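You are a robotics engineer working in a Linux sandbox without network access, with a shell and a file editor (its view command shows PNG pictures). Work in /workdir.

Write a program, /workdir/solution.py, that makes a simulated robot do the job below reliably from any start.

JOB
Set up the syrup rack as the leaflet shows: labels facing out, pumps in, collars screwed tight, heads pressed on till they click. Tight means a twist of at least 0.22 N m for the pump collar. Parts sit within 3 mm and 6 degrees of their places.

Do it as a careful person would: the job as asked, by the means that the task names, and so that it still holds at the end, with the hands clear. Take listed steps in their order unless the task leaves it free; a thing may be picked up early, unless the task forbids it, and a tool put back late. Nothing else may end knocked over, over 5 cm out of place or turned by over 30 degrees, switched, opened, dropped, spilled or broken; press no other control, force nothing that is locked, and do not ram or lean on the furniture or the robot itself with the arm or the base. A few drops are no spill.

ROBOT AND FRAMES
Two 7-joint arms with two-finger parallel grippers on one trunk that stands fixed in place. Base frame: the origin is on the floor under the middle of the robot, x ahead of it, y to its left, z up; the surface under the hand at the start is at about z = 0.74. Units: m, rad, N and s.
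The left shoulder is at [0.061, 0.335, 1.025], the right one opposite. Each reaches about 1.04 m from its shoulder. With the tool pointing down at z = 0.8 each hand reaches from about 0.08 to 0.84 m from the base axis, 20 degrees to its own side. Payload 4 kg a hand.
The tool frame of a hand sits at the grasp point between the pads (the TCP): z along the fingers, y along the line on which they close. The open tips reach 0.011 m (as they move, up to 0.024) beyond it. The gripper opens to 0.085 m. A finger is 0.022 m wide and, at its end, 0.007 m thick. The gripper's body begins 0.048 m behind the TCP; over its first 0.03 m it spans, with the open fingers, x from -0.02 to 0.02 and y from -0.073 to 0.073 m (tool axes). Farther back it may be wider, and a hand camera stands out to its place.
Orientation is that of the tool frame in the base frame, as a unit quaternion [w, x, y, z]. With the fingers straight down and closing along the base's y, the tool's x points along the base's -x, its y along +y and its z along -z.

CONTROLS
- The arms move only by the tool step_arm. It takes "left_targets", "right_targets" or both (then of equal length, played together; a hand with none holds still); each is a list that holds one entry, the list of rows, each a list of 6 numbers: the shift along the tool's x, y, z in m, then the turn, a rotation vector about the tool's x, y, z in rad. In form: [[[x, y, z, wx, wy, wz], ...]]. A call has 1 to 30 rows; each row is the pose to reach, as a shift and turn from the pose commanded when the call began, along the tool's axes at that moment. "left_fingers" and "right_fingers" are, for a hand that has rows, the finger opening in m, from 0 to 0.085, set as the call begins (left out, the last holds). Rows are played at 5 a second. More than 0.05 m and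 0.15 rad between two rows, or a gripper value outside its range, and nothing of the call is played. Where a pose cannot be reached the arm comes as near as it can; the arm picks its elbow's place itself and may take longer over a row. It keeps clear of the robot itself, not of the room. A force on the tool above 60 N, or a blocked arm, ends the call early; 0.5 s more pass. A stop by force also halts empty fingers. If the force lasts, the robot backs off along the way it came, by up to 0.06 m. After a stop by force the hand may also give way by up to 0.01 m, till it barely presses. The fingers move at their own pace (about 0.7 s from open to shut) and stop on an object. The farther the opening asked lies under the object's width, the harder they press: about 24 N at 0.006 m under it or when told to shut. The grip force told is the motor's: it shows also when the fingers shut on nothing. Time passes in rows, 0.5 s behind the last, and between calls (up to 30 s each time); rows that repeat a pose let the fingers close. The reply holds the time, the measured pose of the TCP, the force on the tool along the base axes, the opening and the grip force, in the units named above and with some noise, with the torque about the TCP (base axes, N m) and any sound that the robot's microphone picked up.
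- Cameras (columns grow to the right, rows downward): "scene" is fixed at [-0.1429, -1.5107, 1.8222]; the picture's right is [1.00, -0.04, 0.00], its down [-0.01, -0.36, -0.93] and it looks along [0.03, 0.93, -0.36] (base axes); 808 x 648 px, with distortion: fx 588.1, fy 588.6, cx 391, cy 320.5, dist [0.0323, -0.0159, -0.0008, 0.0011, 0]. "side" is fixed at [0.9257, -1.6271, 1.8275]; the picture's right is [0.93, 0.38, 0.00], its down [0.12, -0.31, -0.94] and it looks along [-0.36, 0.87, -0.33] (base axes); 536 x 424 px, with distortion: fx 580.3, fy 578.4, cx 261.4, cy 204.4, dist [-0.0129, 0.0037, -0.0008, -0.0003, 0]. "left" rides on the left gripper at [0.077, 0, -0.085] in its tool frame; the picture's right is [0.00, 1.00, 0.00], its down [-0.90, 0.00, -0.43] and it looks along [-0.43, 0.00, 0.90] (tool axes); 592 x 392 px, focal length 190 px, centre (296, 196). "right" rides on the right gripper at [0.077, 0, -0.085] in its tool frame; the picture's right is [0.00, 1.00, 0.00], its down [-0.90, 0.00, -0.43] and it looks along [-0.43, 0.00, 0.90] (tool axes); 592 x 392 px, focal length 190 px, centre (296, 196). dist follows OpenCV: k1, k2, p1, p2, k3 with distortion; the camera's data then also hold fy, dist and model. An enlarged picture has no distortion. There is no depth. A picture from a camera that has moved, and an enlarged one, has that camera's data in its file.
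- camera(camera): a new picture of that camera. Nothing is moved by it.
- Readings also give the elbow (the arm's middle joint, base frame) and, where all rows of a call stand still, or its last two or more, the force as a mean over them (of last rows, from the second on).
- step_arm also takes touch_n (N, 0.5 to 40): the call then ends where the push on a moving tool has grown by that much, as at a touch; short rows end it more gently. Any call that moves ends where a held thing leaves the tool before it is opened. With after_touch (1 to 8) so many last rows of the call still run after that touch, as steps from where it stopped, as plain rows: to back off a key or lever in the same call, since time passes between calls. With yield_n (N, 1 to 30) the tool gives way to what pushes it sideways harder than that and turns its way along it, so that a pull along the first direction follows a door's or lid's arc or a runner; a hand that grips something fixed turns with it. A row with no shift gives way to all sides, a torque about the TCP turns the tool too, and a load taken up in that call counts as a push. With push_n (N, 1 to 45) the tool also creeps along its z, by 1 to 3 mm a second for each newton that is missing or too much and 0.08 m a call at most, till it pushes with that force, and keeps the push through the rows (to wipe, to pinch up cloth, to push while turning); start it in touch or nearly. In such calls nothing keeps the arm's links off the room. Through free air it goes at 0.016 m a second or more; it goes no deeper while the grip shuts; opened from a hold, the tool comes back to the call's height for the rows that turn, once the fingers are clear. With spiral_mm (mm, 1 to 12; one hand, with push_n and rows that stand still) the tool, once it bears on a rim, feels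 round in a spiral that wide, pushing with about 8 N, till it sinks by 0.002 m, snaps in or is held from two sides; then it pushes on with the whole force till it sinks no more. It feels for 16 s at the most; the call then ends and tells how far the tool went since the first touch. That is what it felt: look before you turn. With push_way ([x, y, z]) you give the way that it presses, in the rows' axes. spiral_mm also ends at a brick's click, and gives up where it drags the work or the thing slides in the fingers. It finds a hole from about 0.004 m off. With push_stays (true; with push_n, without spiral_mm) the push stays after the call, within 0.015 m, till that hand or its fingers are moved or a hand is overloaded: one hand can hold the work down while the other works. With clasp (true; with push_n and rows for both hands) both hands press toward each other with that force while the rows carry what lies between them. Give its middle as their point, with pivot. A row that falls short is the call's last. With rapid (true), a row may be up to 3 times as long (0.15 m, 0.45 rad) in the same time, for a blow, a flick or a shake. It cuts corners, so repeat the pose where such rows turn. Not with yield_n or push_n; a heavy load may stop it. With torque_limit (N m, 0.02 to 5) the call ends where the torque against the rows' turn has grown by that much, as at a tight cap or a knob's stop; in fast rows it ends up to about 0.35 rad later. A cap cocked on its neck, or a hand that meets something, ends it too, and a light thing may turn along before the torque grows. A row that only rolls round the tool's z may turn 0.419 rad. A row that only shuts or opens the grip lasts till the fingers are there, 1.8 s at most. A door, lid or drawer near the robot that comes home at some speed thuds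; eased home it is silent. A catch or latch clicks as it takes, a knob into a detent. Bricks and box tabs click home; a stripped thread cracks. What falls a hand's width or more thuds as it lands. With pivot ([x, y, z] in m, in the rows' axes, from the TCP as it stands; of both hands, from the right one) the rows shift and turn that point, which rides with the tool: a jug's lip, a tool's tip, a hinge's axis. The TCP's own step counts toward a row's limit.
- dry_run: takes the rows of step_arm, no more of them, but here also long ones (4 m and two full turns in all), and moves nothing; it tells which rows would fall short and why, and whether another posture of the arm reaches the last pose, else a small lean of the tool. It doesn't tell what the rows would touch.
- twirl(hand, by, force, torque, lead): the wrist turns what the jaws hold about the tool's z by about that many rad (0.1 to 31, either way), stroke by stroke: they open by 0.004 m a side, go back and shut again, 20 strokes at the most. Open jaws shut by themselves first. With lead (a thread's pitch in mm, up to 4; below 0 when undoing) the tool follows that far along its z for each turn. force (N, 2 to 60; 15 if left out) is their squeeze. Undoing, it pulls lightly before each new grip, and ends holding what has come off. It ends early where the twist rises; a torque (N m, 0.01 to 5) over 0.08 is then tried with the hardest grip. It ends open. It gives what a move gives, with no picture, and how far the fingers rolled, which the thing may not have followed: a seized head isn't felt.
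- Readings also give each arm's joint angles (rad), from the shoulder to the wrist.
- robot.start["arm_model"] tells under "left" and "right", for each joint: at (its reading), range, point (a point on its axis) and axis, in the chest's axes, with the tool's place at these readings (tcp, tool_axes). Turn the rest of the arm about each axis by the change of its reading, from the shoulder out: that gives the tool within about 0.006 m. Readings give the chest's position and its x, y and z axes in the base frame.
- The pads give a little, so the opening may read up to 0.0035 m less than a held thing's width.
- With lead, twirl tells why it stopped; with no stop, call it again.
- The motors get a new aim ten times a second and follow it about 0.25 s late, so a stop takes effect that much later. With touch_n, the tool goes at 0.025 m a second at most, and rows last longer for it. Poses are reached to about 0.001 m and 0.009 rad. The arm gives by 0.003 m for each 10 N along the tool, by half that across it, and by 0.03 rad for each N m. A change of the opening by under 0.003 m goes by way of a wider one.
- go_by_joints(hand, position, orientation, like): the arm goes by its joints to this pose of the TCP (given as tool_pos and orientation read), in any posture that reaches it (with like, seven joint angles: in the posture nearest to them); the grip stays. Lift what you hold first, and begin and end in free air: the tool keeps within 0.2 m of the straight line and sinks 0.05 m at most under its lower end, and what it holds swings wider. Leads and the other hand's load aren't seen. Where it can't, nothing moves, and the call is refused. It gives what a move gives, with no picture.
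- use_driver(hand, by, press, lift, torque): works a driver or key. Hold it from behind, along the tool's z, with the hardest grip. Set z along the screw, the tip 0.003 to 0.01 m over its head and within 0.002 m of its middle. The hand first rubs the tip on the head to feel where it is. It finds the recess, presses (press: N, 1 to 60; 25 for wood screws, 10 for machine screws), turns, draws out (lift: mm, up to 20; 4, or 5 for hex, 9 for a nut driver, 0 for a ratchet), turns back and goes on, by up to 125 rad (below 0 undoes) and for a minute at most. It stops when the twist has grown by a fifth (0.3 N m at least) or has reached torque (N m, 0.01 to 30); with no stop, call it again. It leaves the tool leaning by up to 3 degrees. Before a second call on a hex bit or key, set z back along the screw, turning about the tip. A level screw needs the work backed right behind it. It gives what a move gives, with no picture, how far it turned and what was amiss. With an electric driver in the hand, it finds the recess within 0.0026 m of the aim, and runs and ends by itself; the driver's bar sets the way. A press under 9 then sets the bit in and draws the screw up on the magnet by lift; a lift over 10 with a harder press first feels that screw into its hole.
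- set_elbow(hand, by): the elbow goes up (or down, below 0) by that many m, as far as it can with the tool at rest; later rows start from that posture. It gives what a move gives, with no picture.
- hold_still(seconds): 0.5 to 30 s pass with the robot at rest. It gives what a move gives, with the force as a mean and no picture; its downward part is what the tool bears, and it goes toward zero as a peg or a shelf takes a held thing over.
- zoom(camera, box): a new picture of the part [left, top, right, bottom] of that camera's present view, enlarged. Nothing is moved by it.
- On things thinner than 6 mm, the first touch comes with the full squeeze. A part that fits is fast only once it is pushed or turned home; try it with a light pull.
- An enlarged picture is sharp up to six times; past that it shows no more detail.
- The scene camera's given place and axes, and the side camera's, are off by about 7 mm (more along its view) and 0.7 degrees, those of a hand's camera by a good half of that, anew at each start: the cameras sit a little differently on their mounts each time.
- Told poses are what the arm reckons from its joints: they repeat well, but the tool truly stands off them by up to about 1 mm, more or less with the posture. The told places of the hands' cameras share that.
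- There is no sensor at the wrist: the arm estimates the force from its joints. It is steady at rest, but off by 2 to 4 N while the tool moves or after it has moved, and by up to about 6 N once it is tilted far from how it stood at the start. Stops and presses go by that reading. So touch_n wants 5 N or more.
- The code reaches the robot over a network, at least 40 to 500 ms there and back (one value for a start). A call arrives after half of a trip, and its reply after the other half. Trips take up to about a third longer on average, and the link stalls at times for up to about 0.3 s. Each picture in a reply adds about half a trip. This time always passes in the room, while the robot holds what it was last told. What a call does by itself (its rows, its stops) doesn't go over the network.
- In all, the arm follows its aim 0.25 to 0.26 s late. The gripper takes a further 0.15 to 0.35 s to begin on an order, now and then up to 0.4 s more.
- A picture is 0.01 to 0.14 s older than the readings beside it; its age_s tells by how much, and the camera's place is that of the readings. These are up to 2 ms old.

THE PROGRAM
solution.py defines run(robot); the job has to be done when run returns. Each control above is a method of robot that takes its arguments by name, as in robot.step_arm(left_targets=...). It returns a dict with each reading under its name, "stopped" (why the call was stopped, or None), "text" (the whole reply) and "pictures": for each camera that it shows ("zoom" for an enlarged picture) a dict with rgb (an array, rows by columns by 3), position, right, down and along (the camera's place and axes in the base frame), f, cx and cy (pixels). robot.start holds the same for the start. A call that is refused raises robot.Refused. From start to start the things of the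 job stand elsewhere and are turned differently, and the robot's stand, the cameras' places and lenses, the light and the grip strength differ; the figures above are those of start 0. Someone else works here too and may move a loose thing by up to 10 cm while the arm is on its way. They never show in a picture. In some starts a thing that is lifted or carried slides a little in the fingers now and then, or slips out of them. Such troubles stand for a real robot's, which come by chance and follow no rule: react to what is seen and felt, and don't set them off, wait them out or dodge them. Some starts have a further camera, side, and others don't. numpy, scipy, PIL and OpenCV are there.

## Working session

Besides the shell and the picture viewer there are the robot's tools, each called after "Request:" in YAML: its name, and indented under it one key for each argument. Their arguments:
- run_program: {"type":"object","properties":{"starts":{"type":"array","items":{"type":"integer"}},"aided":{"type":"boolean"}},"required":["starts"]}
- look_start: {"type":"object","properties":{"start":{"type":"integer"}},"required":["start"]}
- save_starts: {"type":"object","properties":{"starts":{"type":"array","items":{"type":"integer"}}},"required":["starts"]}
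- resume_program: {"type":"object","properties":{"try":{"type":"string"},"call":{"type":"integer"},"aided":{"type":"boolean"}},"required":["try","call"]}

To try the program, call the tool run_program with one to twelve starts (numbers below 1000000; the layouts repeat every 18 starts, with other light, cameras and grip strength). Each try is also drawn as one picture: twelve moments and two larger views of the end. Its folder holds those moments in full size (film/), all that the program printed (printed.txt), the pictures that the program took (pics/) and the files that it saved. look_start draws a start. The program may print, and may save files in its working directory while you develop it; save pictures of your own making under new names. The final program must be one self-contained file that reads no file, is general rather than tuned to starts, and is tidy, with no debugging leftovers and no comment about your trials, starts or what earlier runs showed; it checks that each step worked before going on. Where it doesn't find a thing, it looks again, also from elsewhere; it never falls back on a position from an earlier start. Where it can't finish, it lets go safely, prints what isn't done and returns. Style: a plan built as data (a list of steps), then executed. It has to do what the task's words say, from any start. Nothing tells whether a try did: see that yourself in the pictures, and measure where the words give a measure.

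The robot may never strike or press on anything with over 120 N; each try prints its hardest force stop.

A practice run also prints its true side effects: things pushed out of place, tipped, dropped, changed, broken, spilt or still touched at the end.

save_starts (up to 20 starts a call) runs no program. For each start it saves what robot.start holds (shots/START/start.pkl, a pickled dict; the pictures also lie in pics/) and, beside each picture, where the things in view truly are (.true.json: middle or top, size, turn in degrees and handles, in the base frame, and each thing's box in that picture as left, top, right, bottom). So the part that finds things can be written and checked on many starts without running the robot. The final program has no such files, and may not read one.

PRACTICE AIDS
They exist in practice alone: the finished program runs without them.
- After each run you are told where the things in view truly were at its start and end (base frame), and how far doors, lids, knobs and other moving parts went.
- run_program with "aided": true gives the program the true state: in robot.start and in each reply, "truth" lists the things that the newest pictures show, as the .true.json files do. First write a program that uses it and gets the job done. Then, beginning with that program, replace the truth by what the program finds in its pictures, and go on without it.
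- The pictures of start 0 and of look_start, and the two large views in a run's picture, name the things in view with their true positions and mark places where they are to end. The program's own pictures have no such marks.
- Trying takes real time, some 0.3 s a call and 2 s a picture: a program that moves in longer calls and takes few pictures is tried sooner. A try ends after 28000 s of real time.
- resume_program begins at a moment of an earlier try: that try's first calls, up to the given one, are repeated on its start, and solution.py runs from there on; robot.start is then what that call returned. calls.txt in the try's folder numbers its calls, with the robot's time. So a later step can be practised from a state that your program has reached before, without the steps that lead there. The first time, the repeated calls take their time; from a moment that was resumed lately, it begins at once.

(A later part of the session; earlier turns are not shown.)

```bash
cd /workdir; cat src/70_hands.py
```

```text
# ---------------------------------------------------------------------------- moving, looking, carrying

SLIDE = 0.013        # a part may have slid this far down in the fingers unseen
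LOOKOUT_Z = TABLE_Z + 0.34
LOOKOUTS = [(-0.04, 0.36), (-0.33, 0.26), (-0.33, -0.14), (0.03, -0.29), (-0.2, -0.3), (-0.14, 0.04), (0.08, 0.3),
            (-0.2, 0.46), (-0.42, 0.06), (0.1, -0.26)]      # from the rack


@dataclass
class Load:
    """A part in the fingers: its pose in the tool frame, where it was taken from and where it is bound."""
    arm: Arm
    part: Thing
    held: np.ndarray
    origin: np.ndarray
    target: np.ndarray


def unless_stopped(stop):
    if stop:
        raise Setback(stop)


class Handler:
    """Moves the hands clear of the things, looks for parts, takes them and sets them down."""

    def __init__(self, robot):
        self.rig, self.scene, self.load = Rig(robot), Scene(), None
        self.lookouts, self.deadline = cycle(LOOKOUTS), np.inf

    @property
    def overdue(self):
        return self.rig.clock > self.deadline

    def obstacles(self):
        return self.scene.obstacles(self.load and self.load.part)

    def balls(self, arm, gap=None):
        """The hand with its load."""
        balls = gripper_balls(min(gap or arm.gap, OPEN))
        if self.load and self.load.arm is arm:
            balls = np.r_[balls, part_balls(self.load.part.shape, self.load.held)]
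        return balls

    def way_to(self, arm, goal, gap=None):
        stops = route(arm, arm.aim, goal, self.balls(arm), self.balls(arm, gap), self.obstacles())
        return stops if stops and np.isfinite(rehearse(arm, [[arm.aim, *stops]], self.obstacles())[0]) else None

    def move(self, arm, goal, gap=None):
        stops = self.way_to(arm, goal, gap)
        if stops is None:
            self.untangle(arm)
            stops = self.way_to(arm, goal, gap)
        if stops is None:
            raise Setback(f"no free way for the {arm.name} hand")
        stop = arm.go(*stops, speed=0.8 if self.load else 1.0, rest=1, fingers=gap)
        self.check_load()
        unless_stopped(stop)

    def travel(self, arm, goal, gap=None):
        self.park(self.rig.other(arm))
        self.move(arm, goal, gap)

    def park(self, arm):
        if length(arm.aim[:3, 3] - arm.home[:3, 3]) > 0.03:
            self.move(arm, arm.home)

    def untangle(self, arm):
        """Lifts the hand and takes it home by the joints, which brings the elbow back up."""
        if arm.aim[2, 3] < LOOKOUT_Z - 0.01:
            arm.go(*(within_reach(arm, shifted(arm.aim, UP * up))
                     for up in np.linspace(0, LOOKOUT_Z - arm.aim[2, 3], 4)[1:]))
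        arm.go_by_joints(arm.home)

    def get_bearings(self):
        """Brings both cameras over the table, calibrates them and surveys the things."""
        for arm in sorted(self.rig.arms, key=lambda arm: arm.side * arm.aim[1, 3]):
            goal = pose([0.58, 0.2 * arm.side, LOOKOUT_Z], leaning(0.0, 0.49))
            if not arm.go_by_joints(goal):
                arm.go_by_joints(arm.home)
                arm.go(goal, rest=1)
        for arm in self.rig.arms:
            picture = arm.picture()
            arm.mount = calibrate_mount([self.rig.robot.start["pictures"][arm.name], picture])[0]
            arm.gains = grey_gains(View(picture, arm.mount, arm.gap))
        for arm in reversed(self.rig.arms):
            self.scene.take_in(arm)
        self.search(self.scene.complete)

    def look_down_on(self, place):
        arm = self.rig.arms[int(place[1] < 0)]
        bearing = np.arctan2(*(place - arm.shoulder[:2])[::-1])
        tools = pose([*place, LOOKOUT_Z], leaning(0.7 * bearing, np.radians([28, 36, 15, 45, 0, 55])))
        tool = tools[np.argmin(np.minimum(strain(arm, tools), [40, 40, 40, 40, 40, 10]) + 0.4 * np.arange(6))]
        self.travel(arm, within_reach(arm, tool), OPEN)
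        return arm

    def search(self, found, near=None):
        """Looks from one place after another until what is wanted has been found; failing that, it is left for now."""
        examined = []
        for count in range(len(LOOKOUTS) + 1):
            if found() or self.overdue:
                break
            rack = self.scene.fixtures.get("rack")
            middle = rack.position[:2] if rack else TABLE_GRID.mean((0, 1))[:2]
            place = near[:2] - [0.09, 0] if count == 0 and near is not None else middle + next(self.lookouts)
            with suppress(Setback):
                self.scene.take_in(self.look_down_on(np.maximum(place, [0.32, -1])))
                for kind, flavour, point in self.scene.traces():
                    if (kind, flavour) in self.scene.missing() and sum(length(point - other) < 0.04 for other in examined) < 2:
                        examined.append(point)
                        self.examine(kind, flavour, point)
        if not found():
            self.scene.sought = {kind: self.scene.count(kind) for kind in KINDS.values()}

    def find_missing(self):
        """Looks for whatever has gone missing since the last such search."""
        if self.scene.last_seen is not None:
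            self.search(self.scene.complete, self.scene.last_seen)
        self.scene.last_seen = None

    def go_round(self, point, worth, count):
        """Brings a camera to one place after another that shows a point, the most worthwhile first; yields its arm."""
        eyes = []
        for _ in range(count):
            options = [(cost - worth(eye, eyes), arm, tool, eye) for arm in self.rig.arms
                       for tool, cost in zip(*vantages(arm, point, self.obstacles()))
                       for eye in [apply(tool, CAMERA[:3, 3])] if all(length(eye - other) > 0.05 for other in eyes)]
            if not options:
                return
            _, arm, tool, eye = min(options, key=lambda option: option[0])
            eyes.append(eye)
            self.travel(arm, tool, OPEN)
            yield arm

    def examine(self, kind, flavour, point):
        """Looks from several sides at what may be a fallen part."""
        scene, things, radius = self.scene, self.scene.screens(), kind.shape.radius
        views, masks, around = [], [], point + ring(0.7 * radius, 0, 8)

        def worth(eye, eyes):
            return 5 * scene.share_in_sight(around, eye) + sum(10 * min(length(eye - last), 0.2) for last in eyes[-1:])

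        for arm in self.go_round(point, worth, 4):
            view = arm.look(point, 1.3 * radius + 0.025)
            found = [mask for mask in patches(view, kind, flavour, things)
                     if length(place_of(view, mask, things) - point) < radius + 0.035]
            if not found:
                return
            views, masks, point = [*views[-1:], view], [*masks[-1:], found[0]], place_of(view, found[0], things)
            frame = measure_fallen(views, masks, kind, things) if len(views) > 1 else None
            if frame is not None:
                scene.add(Thing(kind.shape, frame, kind, flavour))
                return

    def find_label(self, bottle):
        """Goes round a bottle until it is known which side bears the label."""
        views = self.go_round(bottle.middle, lambda eye, _: 4 * self.scene.sides_in_doubt(bottle, eye), 6)
        while not label_known(bottle):
            arm = next(views, None)
            if arm is None or not self.scene.read_label(arm, bottle):
                self.lose(bottle)

    def lose(self, part, why="is not where it was seen"):
        self.scene.forget(part)
        raise Setback(f"the {part.kind.name} {why}")

    def remeasure(self, arm, thing, point, span, spread=ON_TABLE, tilts=(0.0,)):
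        """Measures a thing anew with this arm's camera; tells whether it is there."""
        view, screens, kind = arm.look(point, span), self.scene.screens(thing), thing.kind
        if kind and kind.round and thing.posture != LYING:
            spread = spread * [1, 1, 1, 1, 1, 0]

        def settled(frame):
            for share in (1.0, 0.8, 0.8):
                before, (frame, match) = frame, fit(thing.shape, frame, [view], share * spread, pose(point), screens,
                                                    2.7 * share * spread[0])
                if match > 0.8 and length(turn_of((frame @ inverse(before))[:3, :3])) < 0.015:
                    break
            return frame, match

        frame, match = max((settled(thing.frame @ pose(np.zeros(3), turn([0, tilt, 0]))) for tilt in tilts),
                           key=lambda found: found[1] - 40 * length(found[0][:3, 3] - thing.position))
        there = match > (kind.match if kind else 0.5)
        if thing.shape is STEM:
            there &= recognise(view, kind, frame, screens) is not None
        elif thing.shape is TAG:
            there &= thing.flavour in [flavour_of(*colours_of(view, side, frame, screens)[:2]) for side in (TAG, TAG_EDGE)]
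        if there:
            thing.frame = frame
        return there

    def check_load(self):
        """Keeps track of the load. One that drops right over its origin or target is looked for there first."""
        load = self.load
        if load:
            part = load.part
            part.frame = load.arm.tool @ load.held
            if load.arm.gap < part.kind.width * 0.6:
                self.load = None
                below = [frame for frame in (load.origin, load.target) if length((frame - part.frame)[:2, 3]) < 0.008]
                if not below:
                    self.lose(part, "slipped out of the fingers")
                part.frame = below[0]
                raise Setback(f"the {part.kind.name} slipped straight down")

    def measure_load(self):
        """Looks whether the part has slid or swung in the fingers; only a far better fit is taken for that."""
        load = self.load
        grip, shape = load.part.grip, load.part.shape
        view = load.arm.look(grip, 0.045)
        basis, guess = pose(grip, view.tool[:3, :3]), view.tool @ load.held
        slight, gross = np.array([[0.0007, 0.0004, 0.0007, 0, 0.008, 0], [0.004, 0.0004, 0.004, 0, 0.1, 0]])
        unmoved = fit(shape, guess, [view], slight, basis, reach=0.002)[1]
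        if unmoved < 0.7:
            moved = fit(shape, guess, [view], gross, basis, reach=0.014)[0]
            moved, match = fit(shape, moved, [view], 2 * slight, basis)
            if match > max(unmoved + 0.2, 0.82):
                load.held, load.part.frame = inverse(view.tool) @ moved, moved

    def approach(self, leg, gap):
        """Brings the hand just over a part, as seen from there; returns the tool pose that meets the part."""
        arm, part, axis = leg.arm, leg.part, leg.part.frame[:3, 2]
        self.scene.tried.append(part.frame @ leg.hold)
        self.travel(arm, shifted(part.frame @ leg.hold, UP * HOVER), opening(part.kind))
        tilts = (0.0, -TAG_PLAY, TAG_PLAY) if part.shape is TAG and tilt_of(part.frame) < 0.1 else (0.0,)
        if not self.remeasure(arm, part, part.grip, 0.055, tilts=tilts):
            self.lose(part)
        if length(part.frame[:3, 2] - axis) > 0.2:
            raise Setback(f"the {part.kind.name} is askew")
        for other in self.scene.astray(arm, arm.look()):
            self.lose(other)
        goal = part.frame @ leg.hold
        unless_stopped(arm.go(arm.exact(shifted(goal, UP * 0.03)), speed=0.3, fingers=gap))
        return goal

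    def grip(self, leg, gap=0.0):
        arm, part = leg.arm, leg.part
        short = arm.feel_down(self.approach(leg, None), 12)
        if short > 0.003:
            self.lose(part, "is blocked")
        if self.rig.reply["stopped"]:
            arm.go(shifted(arm.aim, UP * 0.001))
        arm.set_fingers(gap)
        if abs(arm.gap - part.kind.width) > 0.004:
            self.lose(part, "was not gripped")

    def take(self, leg):
        arm, part, kind = leg.arm, leg.part, leg.part.kind
        self.grip(leg)
        self.remeasure(arm, part, part.grip, 0.045, ON_TABLE * [0.4, 0.4, 0, 0, 0, 0.8])
        self.load = Load(arm, part, inverse(arm.tool) @ part.frame, part.frame, leg.target)
        stop = arm.go(shifted(arm.aim, UP * kind.lift), speed=0.4, rest=1)
        self.check_load()
        unless_stopped(stop)

    def lower(self, goal):
        """Lowers the load until it bears; tells how far above the tool pose given that was."""
        short = self.load.arm.feel_down(goal, 8, beyond=0.005)
        self.check_load()
        return short

    def let_go(self, arm, gap):
        self.load = None
        arm.set_fingers(gap)
        arm.go(within_reach(arm, shifted(arm.aim, UP * HOVER)), speed=0.6, rest=1)

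    def set_down(self, target):
        arm, part = self.load.arm, self.load.part
        self.travel(arm, shifted(target @ inverse(self.load.held), UP * part.kind.lift))
        self.measure_load()
        goal = target @ inverse(self.load.held)
        arm.settle(shifted(goal, UP * (part.kind.lift - 0.003)))
        if self.lower(goal) > SLIDE:
            arm.go(shifted(goal, UP * part.kind.lift), speed=0.4)
            raise Setback(f"something is under the {part.kind.name}")
        part.frame = target
        self.let_go(arm, opening(part.kind))

    def stage(self, leg):
        self.take(leg)
        self.set_down(leg.target)

    def haul(self, leg):
        """Carries a lying bottle by its body to where it can be raised; it then has to be found anew."""
        self.scene.forget(*self.scene.loose(KINDS["bottle"], leg.part.flavour))
        self.stage(leg)
        self.scene.forget(leg.part)

    def drag(self, leg):
        arm, part, shift = leg.arm, leg.part, leg.target[:3, 3] - leg.part.position
        arm.feel_down(self.approach(leg, 0.0), 6, beyond=0.008)
        pressed = shifted(arm.aim, -UP * (0.001 if part.posture == STANDING else 0.003))
        arm.go(pressed, shifted(pressed, shift), speed=0.1, touch_n=20)
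        part.frame = shifted(part.frame, (arm.aim - pressed)[:3, 3] * [1, 1, 0])
        self.let_go(arm, None)
        if part.posture == LYING:
            self.scene.forget(part)

    def raise_up(self, leg):
        """Swings a lying bottle up in a grip so light that it can swivel and hang straight."""
        arm, bottle, edge = leg.arm, leg.part, np.array([BOTTLE_HALF, 0, 0])
        planned = bottle.frame
        self.grip(leg, bottle.kind.width - 0.0015)
        target, to_go = bottle.frame @ inverse(planned) @ leg.target, np.linspace(0.9, 0, 10)
        frames = target @ pose(edge, turn(np.outer(to_go, [0, tilt_of(bottle.frame), 0]))) @ pose(-edge)
        drawn = (bottle.position - apply(target, edge)) * [1, 1, 0]
        frames = shifted(frames, np.outer(np.clip(2.5 * to_go - 1.25, 0, 1), drawn) + np.outer(1 - to_go, UP * 0.003))
        first, last = lean_of(leg.hold), lean_of(leg.last_hold)
        self.load = Load(arm, bottle, inverse(leg.last_hold), target, target)
        holds = grasp(bottle.kind, 0.0 if first > 0 else np.pi, last + (first - last) * to_go)
        arm.go(*frames @ holds, speed=0.4, touch_n=30)
        arm.set_fingers(0.0)
        self.check_load()
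        self.put_aside(right_here=target[2, 3] < TABLE_Z + 0.004)

    def put_aside(self, right_here=False):
        """Lowers the load onto bare table just as it hangs; it then has to be found anew."""
        arm, part = self.load.arm, self.load.part
        for spot in [] if right_here else sorted(self.scene.bare_spots(part)[:10], key=lambda spot: length(spot - part.middle)):
            over = within_reach(arm, shifted(arm.aim, (spot - part.middle) * [1, 1, 0] + UP * 0.02))
            if self.way_to(arm, over):
                self.move(arm, over)
                break
        self.lower(shifted(arm.aim, UP * (TABLE_Z - apply(part.frame, part.shape.corners)[:, 2].min())))
        self.scene.forget(part)
        self.let_go(arm, opening(part.kind) + 0.006)

    def recover(self):
        """Frees the hands after a setback: a part that is still held goes back, or else onto bare table."""
        for remedy in (self.check_load, lambda: self.set_down(self.load.origin), self.put_aside, lambda: self.put_aside(True)):
            with suppress(Setback):
                if self.load:
                    remedy()
        for arm in self.rig.arms:
            if clearance(arm.tool, gripper_balls(arm.gap), self.obstacles()) < 0.01:
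                self.let_go(arm, arm.gap + 0.008 if arm.reading("grasp_force") > 5 else None)
```

```bash
cd /workdir; cat src/80_job.py
```

```text
# ---------------------------------------------------------------------------- the job

FLAVOURS = ("caramel", "banana", "cherry", "mint")      # as the leaflet shows them, from the left
THREAD_PITCH, THREAD_TURNS, TIGHT = 0.003, 2.05, 0.22
SNAP_TRAVEL = 0.005
STEP_TIME, JOB_TIME = 600, 2400     # no new attempts after so many seconds
NUDGES = np.r_[np.zeros((1, 3)), ring(0.0022, 0, 4)[[2, 0, 1, 3]]]


@dataclass(frozen=True)
class Step:
    """One part to be brought to its seat: an offset in the rack, or in the part of that pocket it goes onto."""
    part: str
    pocket: int
    onto: str
    offset: tuple
    flavour: str = None
    finish: str = None

    def __str__(self):
        return f"{self.part} of the {FLAVOURS[self.pocket]} syrup"


PLAN = [
    *(Step("bottle", i, "rack", (0, y, POCKET_FLOOR), FLAVOURS[i]) for i, y in enumerate(POCKET_YS)),
    *(Step("stem", i, "bottle", (0, 0, NECK_TOP)) for i in range(PART_COUNT)),
    *(Step("collar", i, "stem", (0, 0, -0.0065), finish="screw_tight") for i in range(PART_COUNT)),
    *(Step("head", i, "stem", (0, 0, STEM_TOP - 0.005), finish="press_home") for i in range(PART_COUNT)),
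    *(Step("tag", i, "rack", (SLOT_X, y, SLOT_FLOOR), FLAVOURS[i]) for i, y in enumerate(POCKET_YS)),
]


class Fitter(Handler):
    """Carries out the steps of the plan."""

    def base(self, step):
        return self.scene.fixtures.get("rack") if step.onto == "rack" else self.scene.seated.get((step.onto, step.pocket))

    def seat(self, step):
        base = self.base(step)
        under = base.frame if base else self.seat(next(s for s in PLAN if (s.part, s.pocket) == (step.onto, step.pocket)))
        return pose(apply(under, step.offset), self.scene.fixtures["rack"].frame[:3, :3])

    @contextmanager
    def attempt(self, step):
        try:
            yield
        except Setback as setback:
            print(f"{step}: {setback}")
            self.recover()

    def make_room(self, step):
        """Moves out beforehand any part for the step that the bottles in the rack would shut in."""
        kind, scene = KINDS[step.part], self.scene
        later = [*scene.fixtures.values(), *scene.zones, *(Thing(BOTTLE, self.seat(s)) for s in PLAN if s.part == "bottle")]
        for _ in range(6):
            with self.attempt(step):
                self.find_missing()
                shut_in = [part for part in scene.loose(kind) if all(
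                    holding_costs(arm, kind, part.frame, *grasps(kind, part.posture, cramped), later).min() == np.inf
                    for cramped in (False, True) for arm in self.rig.arms)]
                leg = self.choose_leg(shut_in, self.seat(step), direct=False)
                if leg is None:
                    return
                getattr(self, leg.act)(leg)

    def carry_out(self, step):
        """Tells whether the step got done."""
        kind, scene = KINDS[step.part], self.scene
        if not self.base(step) or (step.part, step.pocket) in scene.seated:
            return False
        self.deadline = self.rig.clock + np.clip(JOB_TIME - self.rig.clock, 30, STEP_TIME)
        for _ in range(16):
            if self.overdue:
                break
            with self.attempt(step):
                if (step.part, step.pocket) not in scene.seated:
                    self.find_missing()
                    if not scene.loose(kind, step.flavour):
                        scene.sought[kind] = PART_COUNT
                        self.search(lambda: scene.loose(kind, step.flavour))
                    leg = self.choose_leg(scene.loose(kind, step.flavour), self.seat(step))
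                    if leg is None:
                        break
                    if leg.act != "seat":
                        getattr(self, leg.act)(leg)
                        continue
                    self.take(leg)
                    self.insert(step, leg)
                if step.finish:
                    getattr(self, step.finish)(leg.arm, leg.part)
                in_place = self.confirm(leg.arm, leg.part)
                if in_place or step.finish:
                    return in_place
                self.lose(leg.part, "does not sit in its place")
        return False

    def choose_leg(self, parts, seat, direct=True):
        """The next move of one of the parts toward the seat, fallen ones first; None if none can be got at."""
        for part in parts:
            if part.shape is BOTTLE and part.posture == STANDING:
                self.find_label(part)
        best = None
        for worst_posture in (0.8, 0.1) if parts else ():
            for arm in self.rig.arms:
                if posture_cost(arm.joints) > worst_posture:
                    self.untangle(arm)
            legs = filter(None, [next_leg(self.rig.arms, part, seat, self.scene, direct) for part in parts])
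            best = min(legs, key=lambda leg: leg.cost - 15 * (leg.part.posture != STANDING), default=None)
            if best and best.cost < 9:
                break
        return best

    def drawn_back(self, tool, mouth, margin):
        """The tool pose drawn back, as far as there is room, until the load leaves the mouth of its seat in view."""
        eye, ahead = apply(tool, CAMERA[:3, 3]), unit(tool[:3, 0] * [1, 1, 0])
        rays = apply(tool @ self.load.held, self.load.part.shape.corners) - eye
        hidden = eye + rays * (mouth[2] - eye[2]) / rays[:, 2:]
        tools = shifted(tool, -ahead * np.linspace(0, ((hidden - mouth) @ ahead).max() + margin, 8)[:, None])
        room = clearance(tools, self.balls(self.load.arm), self.obstacles())
        return tools[np.cumprod(room >= min(room[0], 0.004)).sum() - 1]

    def insert(self, step, leg):
        """Sights the seat with the part in hand, and lowers the part onto it."""
        arm, part, kind, base = leg.arm, leg.part, leg.part.kind, self.base(step)
        spin, above = inverse(self.seat(step)) @ leg.target, UP * (kind.depth + ABOVE_SEAT)
        span, spread = (0.13, ON_TABLE * [1, 1, 1, 1, 1, 0.2]) if base.shape is RACK else (0.035, ON_TABLE * 0.8)
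        for attempt in range(3):
            mouth = apply(base.frame, [*step.offset[:2], base.shape.corners[:, 2].max()])
            over = shifted(self.seat(step) @ spin @ inverse(self.load.held), above)
            self.travel(arm, self.drawn_back(over, mouth, 0.018 + 0.015 * attempt))
            self.measure_load()
            if not self.remeasure(arm, base, mouth, span, spread):
                continue
            goal = self.seat(step) @ spin @ inverse(self.load.held)
            if arm.tool[2, 3] < goal[2, 3] + above[2] - 0.004:
                arm.go(shifted(arm.aim, UP * (goal[2, 3] + above[2] - arm.tool[2, 3])), speed=0.4)
            for nudge in NUDGES if attempt == 1 else NUDGES[:1]:
                stop = arm.settle(shifted(goal, nudge + above - UP * 0.002))
                self.check_load()
                unless_stopped(stop)
                short = self.lower(goal)
                on_rim = abs(short - kind.depth) < 0.0035 and attempt < 2 and not step.finish
                if -0.004 < short < SLIDE and not on_rim:
                    part.frame = self.seat(step) @ spin
                    self.scene.seated[step.part, step.pocket], self.load = part, None
                    return
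                arm.go(shifted(goal, nudge + above), speed=0.4)
                self.check_load()
        raise Setback(f"the {kind.name} does not go in")

    def confirm(self, arm, part):
        """Lets go and tells, as seen from the front, whether the part sits in its place with any label facing out."""
        expected, front = part.frame, -self.scene.fixtures["rack"].frame[:3, 0]
        self.let_go(arm, opening(part.kind))
        over = arm.aim
        for back in (0.12, 0.07, 0.16, 0.0) if part.shape is BOTTLE else (0.05, 0.09, 0.0):
            stops = self.way_to(arm, shifted(over, front * back))
            if stops:
                arm.go(*stops, rest=1)
            there = self.remeasure(arm, part, part.grip, 0.05, ON_TABLE * 0.8)
            off = inverse(expected) @ part.frame
            if there and length(off[:3, 3]) < 0.003 and abs(yaw_of(off)) < np.radians(5.5) and (
                    part.shape is not BOTTLE or self.scene.label_in_front(arm, part) is not False):
                return True
            part.frame = expected
        return False

    def screw_tight(self, arm, collar):
        """Turns a collar down stroke by stroke, swinging the leaning hand about its axis, until it holds the twist."""
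        kind, things = collar.kind, self.scene.obstacles(collar)
        seat, lean = pose(collar.position), lean_of(arm.aim)
        low, high = HEADINGS[list(sweep(access(arm, seat @ grasp(kind, HEADINGS, lean), opening(kind), things, 0)))]
        loose, turned = kind.width + 0.009, 0.0

        def swing(to, row, screwing=False):
            begin = np.arctan2(arm.aim[1, 0], arm.aim[0, 0])
            headings = np.linspace(begin, to, int(abs(to - begin) / row) + 2)[1:]
            turns = np.minimum((turned + screwing * (begin - headings)) / (2 * np.pi), THREAD_TURNS)
            return list(shifted(seat @ grasp(kind, headings, lean), -UP * THREAD_PITCH * turns[:, None])), begin - to

        def reach_back(to):
            arm.set_fingers(loose)
            unless_stopped(arm.play(swing(to, 2.8 * ROW_TURN)[0], rapid=True))

        def twist_along(headings):
            readings = []
            for heading in headings:
                rows = swing(heading, ROW_TURN)[0]
                unless_stopped(arm.play(rows + rows[-1:] * 3))
                readings.append((arm.reading("torque")[2], arm.gap))
            return np.transpose(readings)

        def twist_held():
            """The twist at which the pads slide over the ribs, against the same swing with open fingers."""
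            headings = (low + high) / 2 + np.radians(np.arange(20, -21, -4.5))
            reach_back(headings[0] + 0.1)
            idle = np.interp(range(len(headings)), range(0, len(headings), 3), twist_along(headings[::3])[0])
            unless_stopped(arm.play(swing(headings[0], ROW_TURN)[0]))
            arm.set_fingers(0.0)
            twists, gaps = twist_along(headings[1:])
            return np.convolve(twists - idle[1:], [0.5, 0.5], "valid").max() if np.ptp(gaps) > 0.0005 else 0.0

        if length(arm.aim[:3, 3] - collar.grip) > 0.04:
            around = swing(high, np.pi)[0][-1]
            self.travel(arm, shifted(around, UP * HOVER), loose)
            arm.feel_down(around, 12)
        while turned < 2 * np.pi * (THREAD_TURNS + 1.5):
            reach_back(high)
            arm.set_fingers(0.0)
            gap, (rows, stroke) = arm.gap, swing(low, ROW_TURN, screwing=True)
            unless_stopped(arm.play(rows))
            turned += stroke
            slid = abs(arm.gap - gap) > 0.0003 and turned > 2 * np.pi
            if (slid or turned > 2 * np.pi * THREAD_TURNS) and twist_held() >= TIGHT:
                collar.frame = shifted(collar.frame, -UP * THREAD_PITCH * THREAD_TURNS)
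                return
        raise Setback("the collar does not come tight")

    def push_down(self, arm, force):
        """Presses down with that force; tells whether something clicked."""
        self.rig.sounds.clear()
        arm.play([arm.aim] * 8, push_n=force, push_way=(-arm.aim[2, :3]).tolist())
        return any(word in sound for sound in self.rig.sounds for word in ("snap", "click"))

    def press_home(self, arm, head):
        """Presses a head on till it clicks: first in the grip, then with the shut fingers on its top."""
        clicked = any("snap" in sound for sound in self.rig.sounds[-2:])
        if not clicked and abs(arm.gap - head.kind.width) < 0.003:
            clicked = self.push_down(arm, 21)
        if not clicked:
            axes = arm.aim[:3, :3]
            self.let_go(arm, opening(head.kind))
            arm.set_fingers(0.0)
            on_top = pose(apply(head.frame, UP * 0.024) - axes @ [-0.011, 0, finger_tip(0.0)], axes)
            unless_stopped(arm.settle(shifted(on_top, UP * 0.006)))
            arm.go(shifted(arm.aim, -UP * 0.014), speed=0.1, touch_n=8)
            clicked = self.push_down(arm, 26) or self.push_down(arm, 36)
            clicked = clicked or arm.tool[2, 3] < on_top[2, 3] - 0.7 * SNAP_TRAVEL
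            arm.go(shifted(on_top, UP * 0.008), speed=0.4)
        if not clicked:
            raise Setback("the head does not click")
        head.frame = shifted(head.frame, -UP * SNAP_TRAVEL)


def run(robot):
    fitter = Fitter(robot)
    fitter.get_bearings()
    for step in PLAN:
        if step.finish and step.pocket == 0 and "rack" in fitter.scene.fixtures:
            fitter.make_room(step)
    undone = []
    for _, steps in groupby(PLAN, key=lambda step: step.part):
        put_off = [step for step in steps if not fitter.carry_out(step)]
        undone += [step for step in put_off if not fitter.carry_out(step)]
    for arm in fitter.rig.arms:
        with suppress(Setback):
            fitter.park(arm)
    print("Not done: " + ", ".join(map(str, undone)) if undone else "The rack is set up.")
```

```bash
cd /workdir; cat src/00_head.py src/10_arm.py src/35_parts.py
```

```text
"""Sets up the syrup rack as its leaflet shows: bottles, pump stems, collars, heads, tags.

The rack stands at the edge of the arms' reach, so parts are taken with a leaning hand whose
camera looks down on them. Each part is measured before it is gripped, in the fingers, and in
its place.
"""
from contextlib import contextmanager, suppress
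from dataclasses import dataclass, replace
from functools import cache, cached_property
from itertools import cycle, groupby, product

import cv2
import numpy as np
from scipy.spatial import ConvexHull, Delaunay
from scipy.spatial.transform import Rotation

TABLE_Z = 0.74
UP = np.array([0.0, 0.0, 1.0])
OPEN, PAD = 0.085, 0.011        # widest opening; half a finger's width


# ---------------------------------------------------------------------------- poses

def turn(vector):
    vector = np.asarray(vector, float)
    return Rotation.from_rotvec(vector.reshape(-1, 3)).as_matrix().reshape(vector.shape + (3,))


def turn_of(matrix):
    return Rotation.from_matrix(matrix).as_rotvec()


def pose(position, axes=np.eye(3)):
    position, axes = np.asarray(position, float), np.asarray(axes, float)
    out = np.zeros(np.broadcast_shapes(position.shape[:-1], axes.shape[:-2]) + (4, 4))
    out[..., :3, :3], out[..., :3, 3], out[..., 3, 3] = axes, position, 1.0
    return out


def upright(x, y, z, yaw=0.0):
    return pose([x, y, z], turn(UP * yaw))


def inverse(frame):
    return np.linalg.inv(frame)


def apply(frame, points):
    points = np.asarray(points, float)
    if points.ndim == 1:
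        return frame[..., :3, :3] @ points + frame[..., :3, 3]
    return points @ np.swapaxes(frame[..., :3, :3], -1, -2) + frame[..., None, :3, 3]


def shifted(frame, shift):
    return pose(frame[..., :3, 3] + shift, frame[..., :3, :3])


def turned_about(frame, point, vector):
    spin = turn(vector)
    return pose(point - spin @ point, spin) @ frame


def wrap(angle, period=2 * np.pi):
    return (angle + period / 2) % period - period / 2


def yaw_of(frame):
    return np.arctan2(frame[..., 1, 0] - frame[..., 0, 1], frame[..., 0, 0] + frame[..., 1, 1])


def tilt_of(frame):
    return np.arccos(np.clip(frame[..., 2, 2], -1, 1))


def lean_of(tool):
    return np.arctan2(tool[..., 2, 0], -tool[..., 2, 2])


def length(vectors):
    return np.linalg.norm(vectors, axis=-1)


def unit(vectors):
    return vectors / np.maximum(length(vectors), 1e-12)[..., None]


def leaning(heading, lean, sway=0.0):
    """Tool axes that point down and out along a heading, with the camera on the upper side."""
    heading, lean, sway = (np.asarray(angle)[..., None] for angle in (heading, lean, sway))
    return turn(heading * UP) @ turn(sway * [1, 0, 0]) @ turn(lean * [0, -1, 0]) @ np.diag([1.0, -1.0, -1.0])


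class Setback(Exception):
    """A step did not go as planned; it may be tried again."""


# ---------------------------------------------------------------------------- arms

ROW_SHIFT, ROW_TURN = 0.046, 0.14
ELBOW_UP = [0.0, 0.0, 0.0, 1.8, 0.0, 0.9, 0.0]
WRIST_TO_TCP, UPPER_ARM, FOREARM = 0.3095, 0.4208, 0.3143


class Arm:
    """One arm: its readings, its kinematics and the rows that move it."""

    def __init__(self, rig, name):
        start = rig.robot.start
        model = start["arm_model"][name]
        chest = pose(start["chest position"], np.array(start["chest axes"]).T)
        self.rig, self.name = rig, name
        self.zero, self.limits = np.array(model["at"]), np.array(model["range"])
        self.points = apply(chest, model["point"])
        self.axes = unit(np.array(model["axis"]) @ chest[:3, :3].T)
        self.crosses = np.cross(np.eye(3), self.axes[:, None])
        self.tip = chest @ pose(model["tcp"], Rotation.from_matrix(np.array(model["tool_axes"]).T).as_matrix())
        self.shoulder = np.r_[self.points[0, :2], self.points[1, 2]]
        self.side = np.sign(self.shoulder[1])
        self.aim = self.tool
        self.mount, self.gains = np.zeros(6), np.ones(3)
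        self.home = pose([0.36, 0.57 * self.side, TABLE_Z + 0.36], leaning(0.5 * self.side, 0.3))

    def reading(self, key):
        return np.array(self.rig.reply[f"{self.name}_{key}"], float)

    @property
    def tool(self):
        return pose(self.reading("tool_pos"), Rotation.from_quat(np.roll(self.reading("orientation"), -1)).as_matrix())

    @property
    def joints(self):
        return self.reading("joint angles")

    @property
    def gap(self):
        return float(self.reading("finger_gap"))

    @property
    def force(self):
        return self.reading("ft_force")

    def chain(self, joints):
        """Tool pose, joint places and joint axes for joint angles of shape (n, 7)."""
        angles = (joints - self.zero)[..., None, None]
        spins = np.eye(3) + np.sin(angles) * self.crosses + (1 - np.cos(angles)) * (self.crosses @ self.crosses)
        links = pose(self.points - (spins @ self.points[..., None])[..., 0], spins)
        for i in range(1, 7):
            links[:, i] = links[:, i - 1] @ links[:, i]
        points = (links[..., :3, :3] @ self.points[..., None])[..., 0] + links[..., :3, 3]
        return links[:, 6] @ self.tip, points, (links[..., :3, :3] @ self.axes[..., None])[..., 0]

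    def follow(self, joints, paths):
        """Joint angles (n, steps, 7) along tool paths (n, steps, 4, 4), and whether each path is kept to."""
        joints = np.tile(joints, (len(paths), 1)) if np.ndim(joints) == 1 else joints
        track, kept = [], np.ones(len(paths), bool)
        for goal in np.swapaxes(paths, 0, 1):
            for share in (0.5, 1.0, 1.0):
                tool, points, axes = self.chain(joints)
                jacobian = np.concatenate([np.cross(axes, tool[:, None, :3, 3] - points), axes], -1)
                error = np.c_[goal[:, :3, 3] - tool[:, :3, 3],
                              np.cross(tool[:, :3, :3], goal[:, :3, :3], axis=1).sum(-1) / 2]
                normal = np.swapaxes(jacobian, 1, 2) @ jacobian + 1e-5 * np.eye(6)
                step = (jacobian @ np.linalg.solve(normal, error[..., None]))[..., 0]
                joints = joints + share * np.clip(step, -1, 1)
            kept &= abs(step).max(1) < 0.06
            kept &= ((joints > self.limits[:, 0] + 0.06) & (joints < self.limits[:, 1] - 0.06)).all(1)
            track.append(joints)
        return np.stack(track, 1), kept

    def wrist(self, tools):
        return tools[..., :3, 3] - WRIST_TO_TCP * tools[..., :3, 2] - self.shoulder

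    def coordinates(self, tool):
        """Place, lean and heading of a tool pose. Paths that are straight in these keep a load upright."""
        back = -tool[:3, 2]
        swing = unit(np.cross(UP, back)) * np.arccos(np.clip(back[2], -1, 1))
        flat = turn(-swing) @ tool[:3, 0]
        wrist = self.wrist(tool)
        bearing = np.arctan2(wrist[1], wrist[0])
        heading = bearing + wrap(np.arctan2(flat[1], flat[0]) - bearing)
        return np.r_[tool[:3, 3], turn(-UP * heading) @ swing, heading]

    def path(self, stops, speed=1.0):
        """Tool poses, one per row, through the stops; the first stop is where the path begins."""
        rows = []
        for first, last in zip(stops, stops[1:]):
            a, b = self.coordinates(first), self.coordinates(last)
            angle = np.hypot(length(b[3:6] - a[3:6]), b[6] - a[6]) + abs(np.cross(a[3:6], b[3:6])[2]) / 2
            count = int(np.ceil(max(length(b[:3] - a[:3]) / ROW_SHIFT, angle / ROW_TURN, 0.01) / speed))
            way = a + (b - a) * np.linspace(0, 1, count + 1)[1:, None]
            rows.append(pose(way[:, :3], turn(way[:, 6:] * UP) @ turn(way[:, 3:6]) @ leaning(0.0, 0.0)))
        return np.concatenate(rows)

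    def rows(self, poses):
        steps = inverse(self.aim) @ np.asarray(poses)
        return [np.c_[steps[:, :3, 3], turn_of(steps[:, :3, :3])].tolist()]

    def play(self, poses, fingers=None, **options):
        return self.rig.play({self: poses}, {self: fingers}, **options)

    def go(self, *stops, speed=1.0, rest=0, **options):
        rows = self.path([self.aim, *stops], speed)
        return self.play(list(rows) + [rows[-1]] * rest, **options)

    def exact(self, goal):
        """The aim that brings the measured tool pose to the goal."""
        return goal @ inverse(self.tool) @ self.aim

    def settle(self, goal):
        """Brings the measured tool pose closely to a goal nearby."""
        for _ in range(3):
            stop = self.go(self.exact(goal), speed=0.4, rest=1)
            miss = inverse(goal) @ self.tool
            if stop or length(miss[:3, 3]) < 0.0006 and length(turn_of(miss[:3, :3])) < 0.007:
                break
        return stop

    def feel_down(self, goal, touch, beyond=0.0):
        """Goes straight down to the goal's height, or until the tool bears; tells how far above the goal it ends."""
        for _ in range(4):
            height = self.tool[2, 3]
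            self.go(shifted(self.aim, UP * (goal[2, 3] - beyond - height)), speed=0.15, touch_n=touch)
            if not goal[2, 3] + 0.0025 < self.tool[2, 3] < height - 0.002:
                break
        return self.tool[2, 3] - goal[2, 3]

    def set_fingers(self, gap):
        return self.play([self.aim], gap)

    def go_by_joints(self, goal):
        """Goes to a pose in the posture with the elbow up; tells whether that could be done."""
        quaternion = np.roll(Rotation.from_matrix(goal[:3, :3]).as_quat(), 1)
        try:
            self.rig.reply = self.rig.robot.go_by_joints(hand=self.name, position=goal[:3, 3].tolist(),
                                                         orientation=quaternion.tolist(), like=ELBOW_UP)
        except self.rig.robot.Refused:
            return False
        self.aim = self.tool
        return length(self.aim[:3, 3] - goal[:3, 3]) < 0.01

    def picture(self):
        return self.rig.robot.camera(camera=self.name)["pictures"][self.name]

    def look(self, point=None, span=None):
        """The hand camera's whole view, or the part that reaches as far as the span around a point."""
        if point is None:
            return View(self.picture(), self.mount, self.gap, self.gains)
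        whole = self.rig.robot.start["pictures"][self.name]
        full = np.array(np.shape(whole["rgb"])[1::-1])
        local = apply(inverse(self.tool @ CAMERA @ mounted(self.mount)), point)
        scale = whole["f"] / max(local[2], 0.02)
        size = (full * np.clip(2 * span * scale / full[1], 0.18, 0.9)).astype(int)
        corner = np.clip((full - size) / 2 + scale * local[:2], 0, full - size).astype(int)
        reply = self.rig.robot.zoom(camera=self.name, box=np.r_[corner, corner + size].tolist())
        return View(reply["pictures"]["zoom"], self.mount, self.gap, self.gains)


class Rig:
    """The robot's two arms and its newest readings."""

    def __init__(self, robot):
        self.robot, self.reply, self.sounds = robot, robot.start, []
        self.arms = [Arm(self, "left"), Arm(self, "right")]

    @property
    def clock(self):
        return self.reply["clock"]

    def other(self, arm):
        return self.arms[1 - self.arms.index(arm)]

    def play(self, paths, fingers=None, **options):
        """Plays tool poses on one arm or both; returns why the move ended early, or None."""
        count = max(len(poses) for poses in paths.values())
        paths = {arm: list(poses) + [poses[-1]] * (count - len(poses)) for arm, poses in paths.items()}
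        for begin in range(0, count, 30):
            call = dict(options)
            for arm, poses in paths.items():
                call[arm.name + "_targets"] = arm.rows(poses[begin:begin + 30])
                if begin == 0 and fingers and fingers.get(arm) is not None:
                    call[arm.name + "_fingers"] = float(np.clip(fingers[arm], 0, OPEN))
            self.reply = self.robot.step_arm(**call)
            self.sounds.append(str(self.reply.get("heard", "")))
            stop = self.reply["stopped"] or next((key for key in self.reply if "out of reach" in key), None)
            for arm, poses in paths.items():
                if stop or "push_n" in options:
                    arm.aim = arm.tool
                else:
                    aim = poses[begin:begin + 30][-1]
                    miss = inverse(aim) @ arm.tool
                    arm.aim = aim @ pose(0.25 * miss[:3, 3], turn(0.25 * turn_of(miss[:3, :3])))
            if stop:
                return stop
        return None


POCKET_YS = 0.090 * np.array([1.5, 0.5, -0.5, -1.5])
SLOT_X, RACK_TOP, POCKET_FLOOR, SLOT_FLOOR = -0.0603, 0.032, 0.006, 0.022
BOTTLE_HALF, NECK_TOP, STEM_TOP, STAND_TOP, TAG_FOOT = 0.0245, 0.1325, 0.0442, 0.1284, 0.004
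STAND_HOLES = oblong(0, 0, 0.035, 0.030, STAND_TOP)
TAG_PLAY = 0.28             # a tag can tip over this far in the holder
HOLDER_YS = 0.078 * np.array([1.5, 0.5, -0.5, -1.5])

RACK = Shape([block(-18, 0, 58.6, 180, 0, 30, traced=False)],
             [oblong(-18, 0, 58.6, 180, 32)]
             + [oblong(x, y, half_x, half_y, z) for y in POCKET_YS * 1000 for x, half_x, half_y, z in (
                 (0, 27.35, 27.35, 32), (0, 25.75, 25.75, 30.2), (-60.3, 4.9, 24, 32), (-60.3, 3.35, 22.4, 30.2))],
             spacing=0.006)
STAND = Shape([block(0, 0, 57, 51, 0, 128.2, traced=False)],
              [oblong(0, 0, 57, 51, 128.4)]
              + [hole + loop for hole in STAND_HOLES * 1000 for loop in (ring(13.4, 1), ring(6, 43))], spacing=0.004)
HOLDER = Shape([block(0, 0, 14.5, 150, 0, 11.8, traced=False)],
               [oblong(0, 0, 14.5, 150, 12)] + [oblong(0, y, 3, 22, 42) for y in HOLDER_YS * 1000], spacing=0.004)
BOTTLE = Shape([Solid([rounded_square(23.5, 4.5, 0), rounded_square(24.5, 5.5, 2), rounded_square(24.5, 5.5, 98),
                       rounded_square(22.9, 3.9, 101.9), rounded_square(19.6, 0.6, 103.5)]),
                lathe((22, 103.5), (19.3, 108), (13.5, 112.5), traced=False),
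                lathe((13.5, 112.5), (14, 118), (14, 129), (13.4, 132.5))],
               [ring(10.36, 131.8), ring(13.4, 132.5)], spacing=0.003)
NECK = Shape(BOTTLE.solids[2:])
STEM = Shape([lathe((13.4, 0), (13.4, 2)), lathe((6.05, 2), (6.05, 42.7), (4.55, 44.2)),
              lathe((9, 0), (9, -35), (2.5, -46)), lathe((2.5, -46), (2.5, -120.5))], spacing=0.0015)
COLLAR = Shape([lathe((18.6, 0), (18.6, 16.6), (17.2, 18))], [ring(6.68, 18), ring(17.2, 18), ring(14.6, 0)], spacing=0.0015)
HEAD = Shape([lathe((15, 12), (15, 22), (13.2, 24)), lathe((11, 0), (11, 12)),
              pipe(3.5, (-14, 0, 16.5), (-36.8, 0, 15)), pipe(3.4, (-36.8, 0, 15), (-40, 0, 9.5))],
             [ring(13.2, 24), ring(7, 0)], spacing=0.0015)
TAG = Shape([block(0, 0, 3, 22, 0, 38)], [oblong(0, 0, 3, 22, 38)], spacing=0.0015)
TAG_EDGE = Shape([block(0, 0, 3, 22, 36.5, 39.5)])

# Room left for the leaflet and the wall behind the rack, and for whatever lies past the stem stand.
LEAFLET = Shape([block(5, -15, 8, 222, -5, 305)])
LEAFLET_ON_RACK = pose([0.057, 0, 0.002], turn([0, np.radians(30), 0]))
BACKDROP = Shape([block(325, 0, 50, 1500, 0, 1500), block(190, -15, 85, 222, 0, 90), block(230, -15, 45, 222, 0, 200)])
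NEIGHBOURS = Shape([block(10, -395, 115, 300, 0, 112), block(235, -505, 115, 300, 0, 300),
                    block(0, -615, 190, 300, 0, 230), block(-150, -460, 40, 300, 0, 25)])


@dataclass(frozen=True, eq=False)
class Kind:
    """How a kind of part looks, is gripped and goes in. Heights are in the part's own frame."""
    name: str
    shape: Shape
    colour: str
    width: float            # between the pads
    grip_height: float      # where the pads meet its axis
    grip_floor: float       # the fingers stay above this
    overreach: float        # where it has fallen over, the fingers reach this far past its axis at most
    leans: tuple            # of the hand, in degrees, the best first
    sway: float             # in a tight spot the hand may also lean sideways by this many degrees
    lift: float             # straight up by this much, it is clear of what it stood in
    depth: float            # it goes this far into or onto its seat before it bears
    period: float           # its outline repeats after this turn; 0 if it is round
    match: float            # at least this share of its outline shows
    falls: tuple            # the ways that may be down once it has fallen

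    @property
    def round(self):
        return self.period == 0


ON_FOOT, ON_SIDE, ON_TOP = (0, 0, -1), (1, 0, 0), (0, 0, 1)
KINDS = {kind.name: kind for kind in (
    Kind("bottle", BOTTLE, "flavour", width=0.028, grip_height=0.126, grip_floor=0.1145, overreach=0.016,
         leans=(30, 36, 24, 42, 18, 48, 55, 10, 0), sway=0, lift=0.040, depth=0.026, period=np.pi / 2, match=0.62,
         falls=(ON_FOOT, ON_SIDE)),
    Kind("stem", STEM, "white", width=0.012, grip_height=0.031, grip_floor=0.008, overreach=0.012,
         leans=(42, 36, 48, 30, 55, 62, 70), sway=0, lift=0.137, depth=0.1205, period=0, match=0.45,
         falls=((1, 0, -0.09),)),
    Kind("collar", COLLAR, "brass", width=0.0375, grip_height=0.013, grip_floor=0.0025, overreach=0.012,
         leans=(32, 27, 38, 22, 44, 16, 50, 8, 0), sway=9, lift=0.058, depth=0.0507, period=0, match=0.62,
         falls=(ON_FOOT, ON_SIDE, ON_TOP)),
    Kind("head", HEAD, "black", width=0.030, grip_height=0.017, grip_floor=0.003, overreach=0.012,
         leans=(30, 24, 36, 42, 18, 48, 13, 7, 0), sway=17, lift=0.030, depth=0.005, period=2 * np.pi, match=0.62,
         falls=(ON_FOOT, ON_TOP, *((-0.28, side, slope) for side in (-1, 1) for slope in (0, -0.3)))),
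    Kind("tag", TAG, "flavour", width=0.044, grip_height=0.031, grip_floor=0.018, overreach=0.0025,
         leans=(48, 53, 43, 58), sway=0, lift=0.030, depth=0.010, period=np.pi, match=0.6,
         falls=(ON_FOOT, ON_SIDE)))}
BOTTLE_BY_BODY = replace(KINDS["bottle"], width=2 * BOTTLE_HALF, grip_height=0.055, grip_floor=0.02, overreach=0.008)
STANDING, LYING, UPSIDE_DOWN = range(3)


@dataclass(eq=False)
class Thing:
    """Something on the table, and its pose as last measured."""
    shape: Shape
    frame: np.ndarray
    kind: Kind = None
    flavour: str = None
    label_votes: np.ndarray = None      # of a bottle, for each side from its front on

    @property
    def position(self):
        return self.frame[:3, 3]

    @property
    def middle(self):
        return apply(self.frame, self.shape.middle)

    @property
    def grip(self):
        return apply(self.frame, UP * self.kind.grip_height)

    @property
    def crest(self):
        """Where a finger from above meets the part."""
        column = apply(self.frame, UP * self.shape.middle) + UP * np.arange(0, 0.04, 0.001)[:, None]
        local = apply(inverse(self.frame), column)
        return column[np.min([solid.distance(local) for solid in self.shape.solids], 0) < 0.0005][-1]

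    @property
    def posture(self):
        return int(round(tilt_of(self.frame) / (np.pi / 2)))
```

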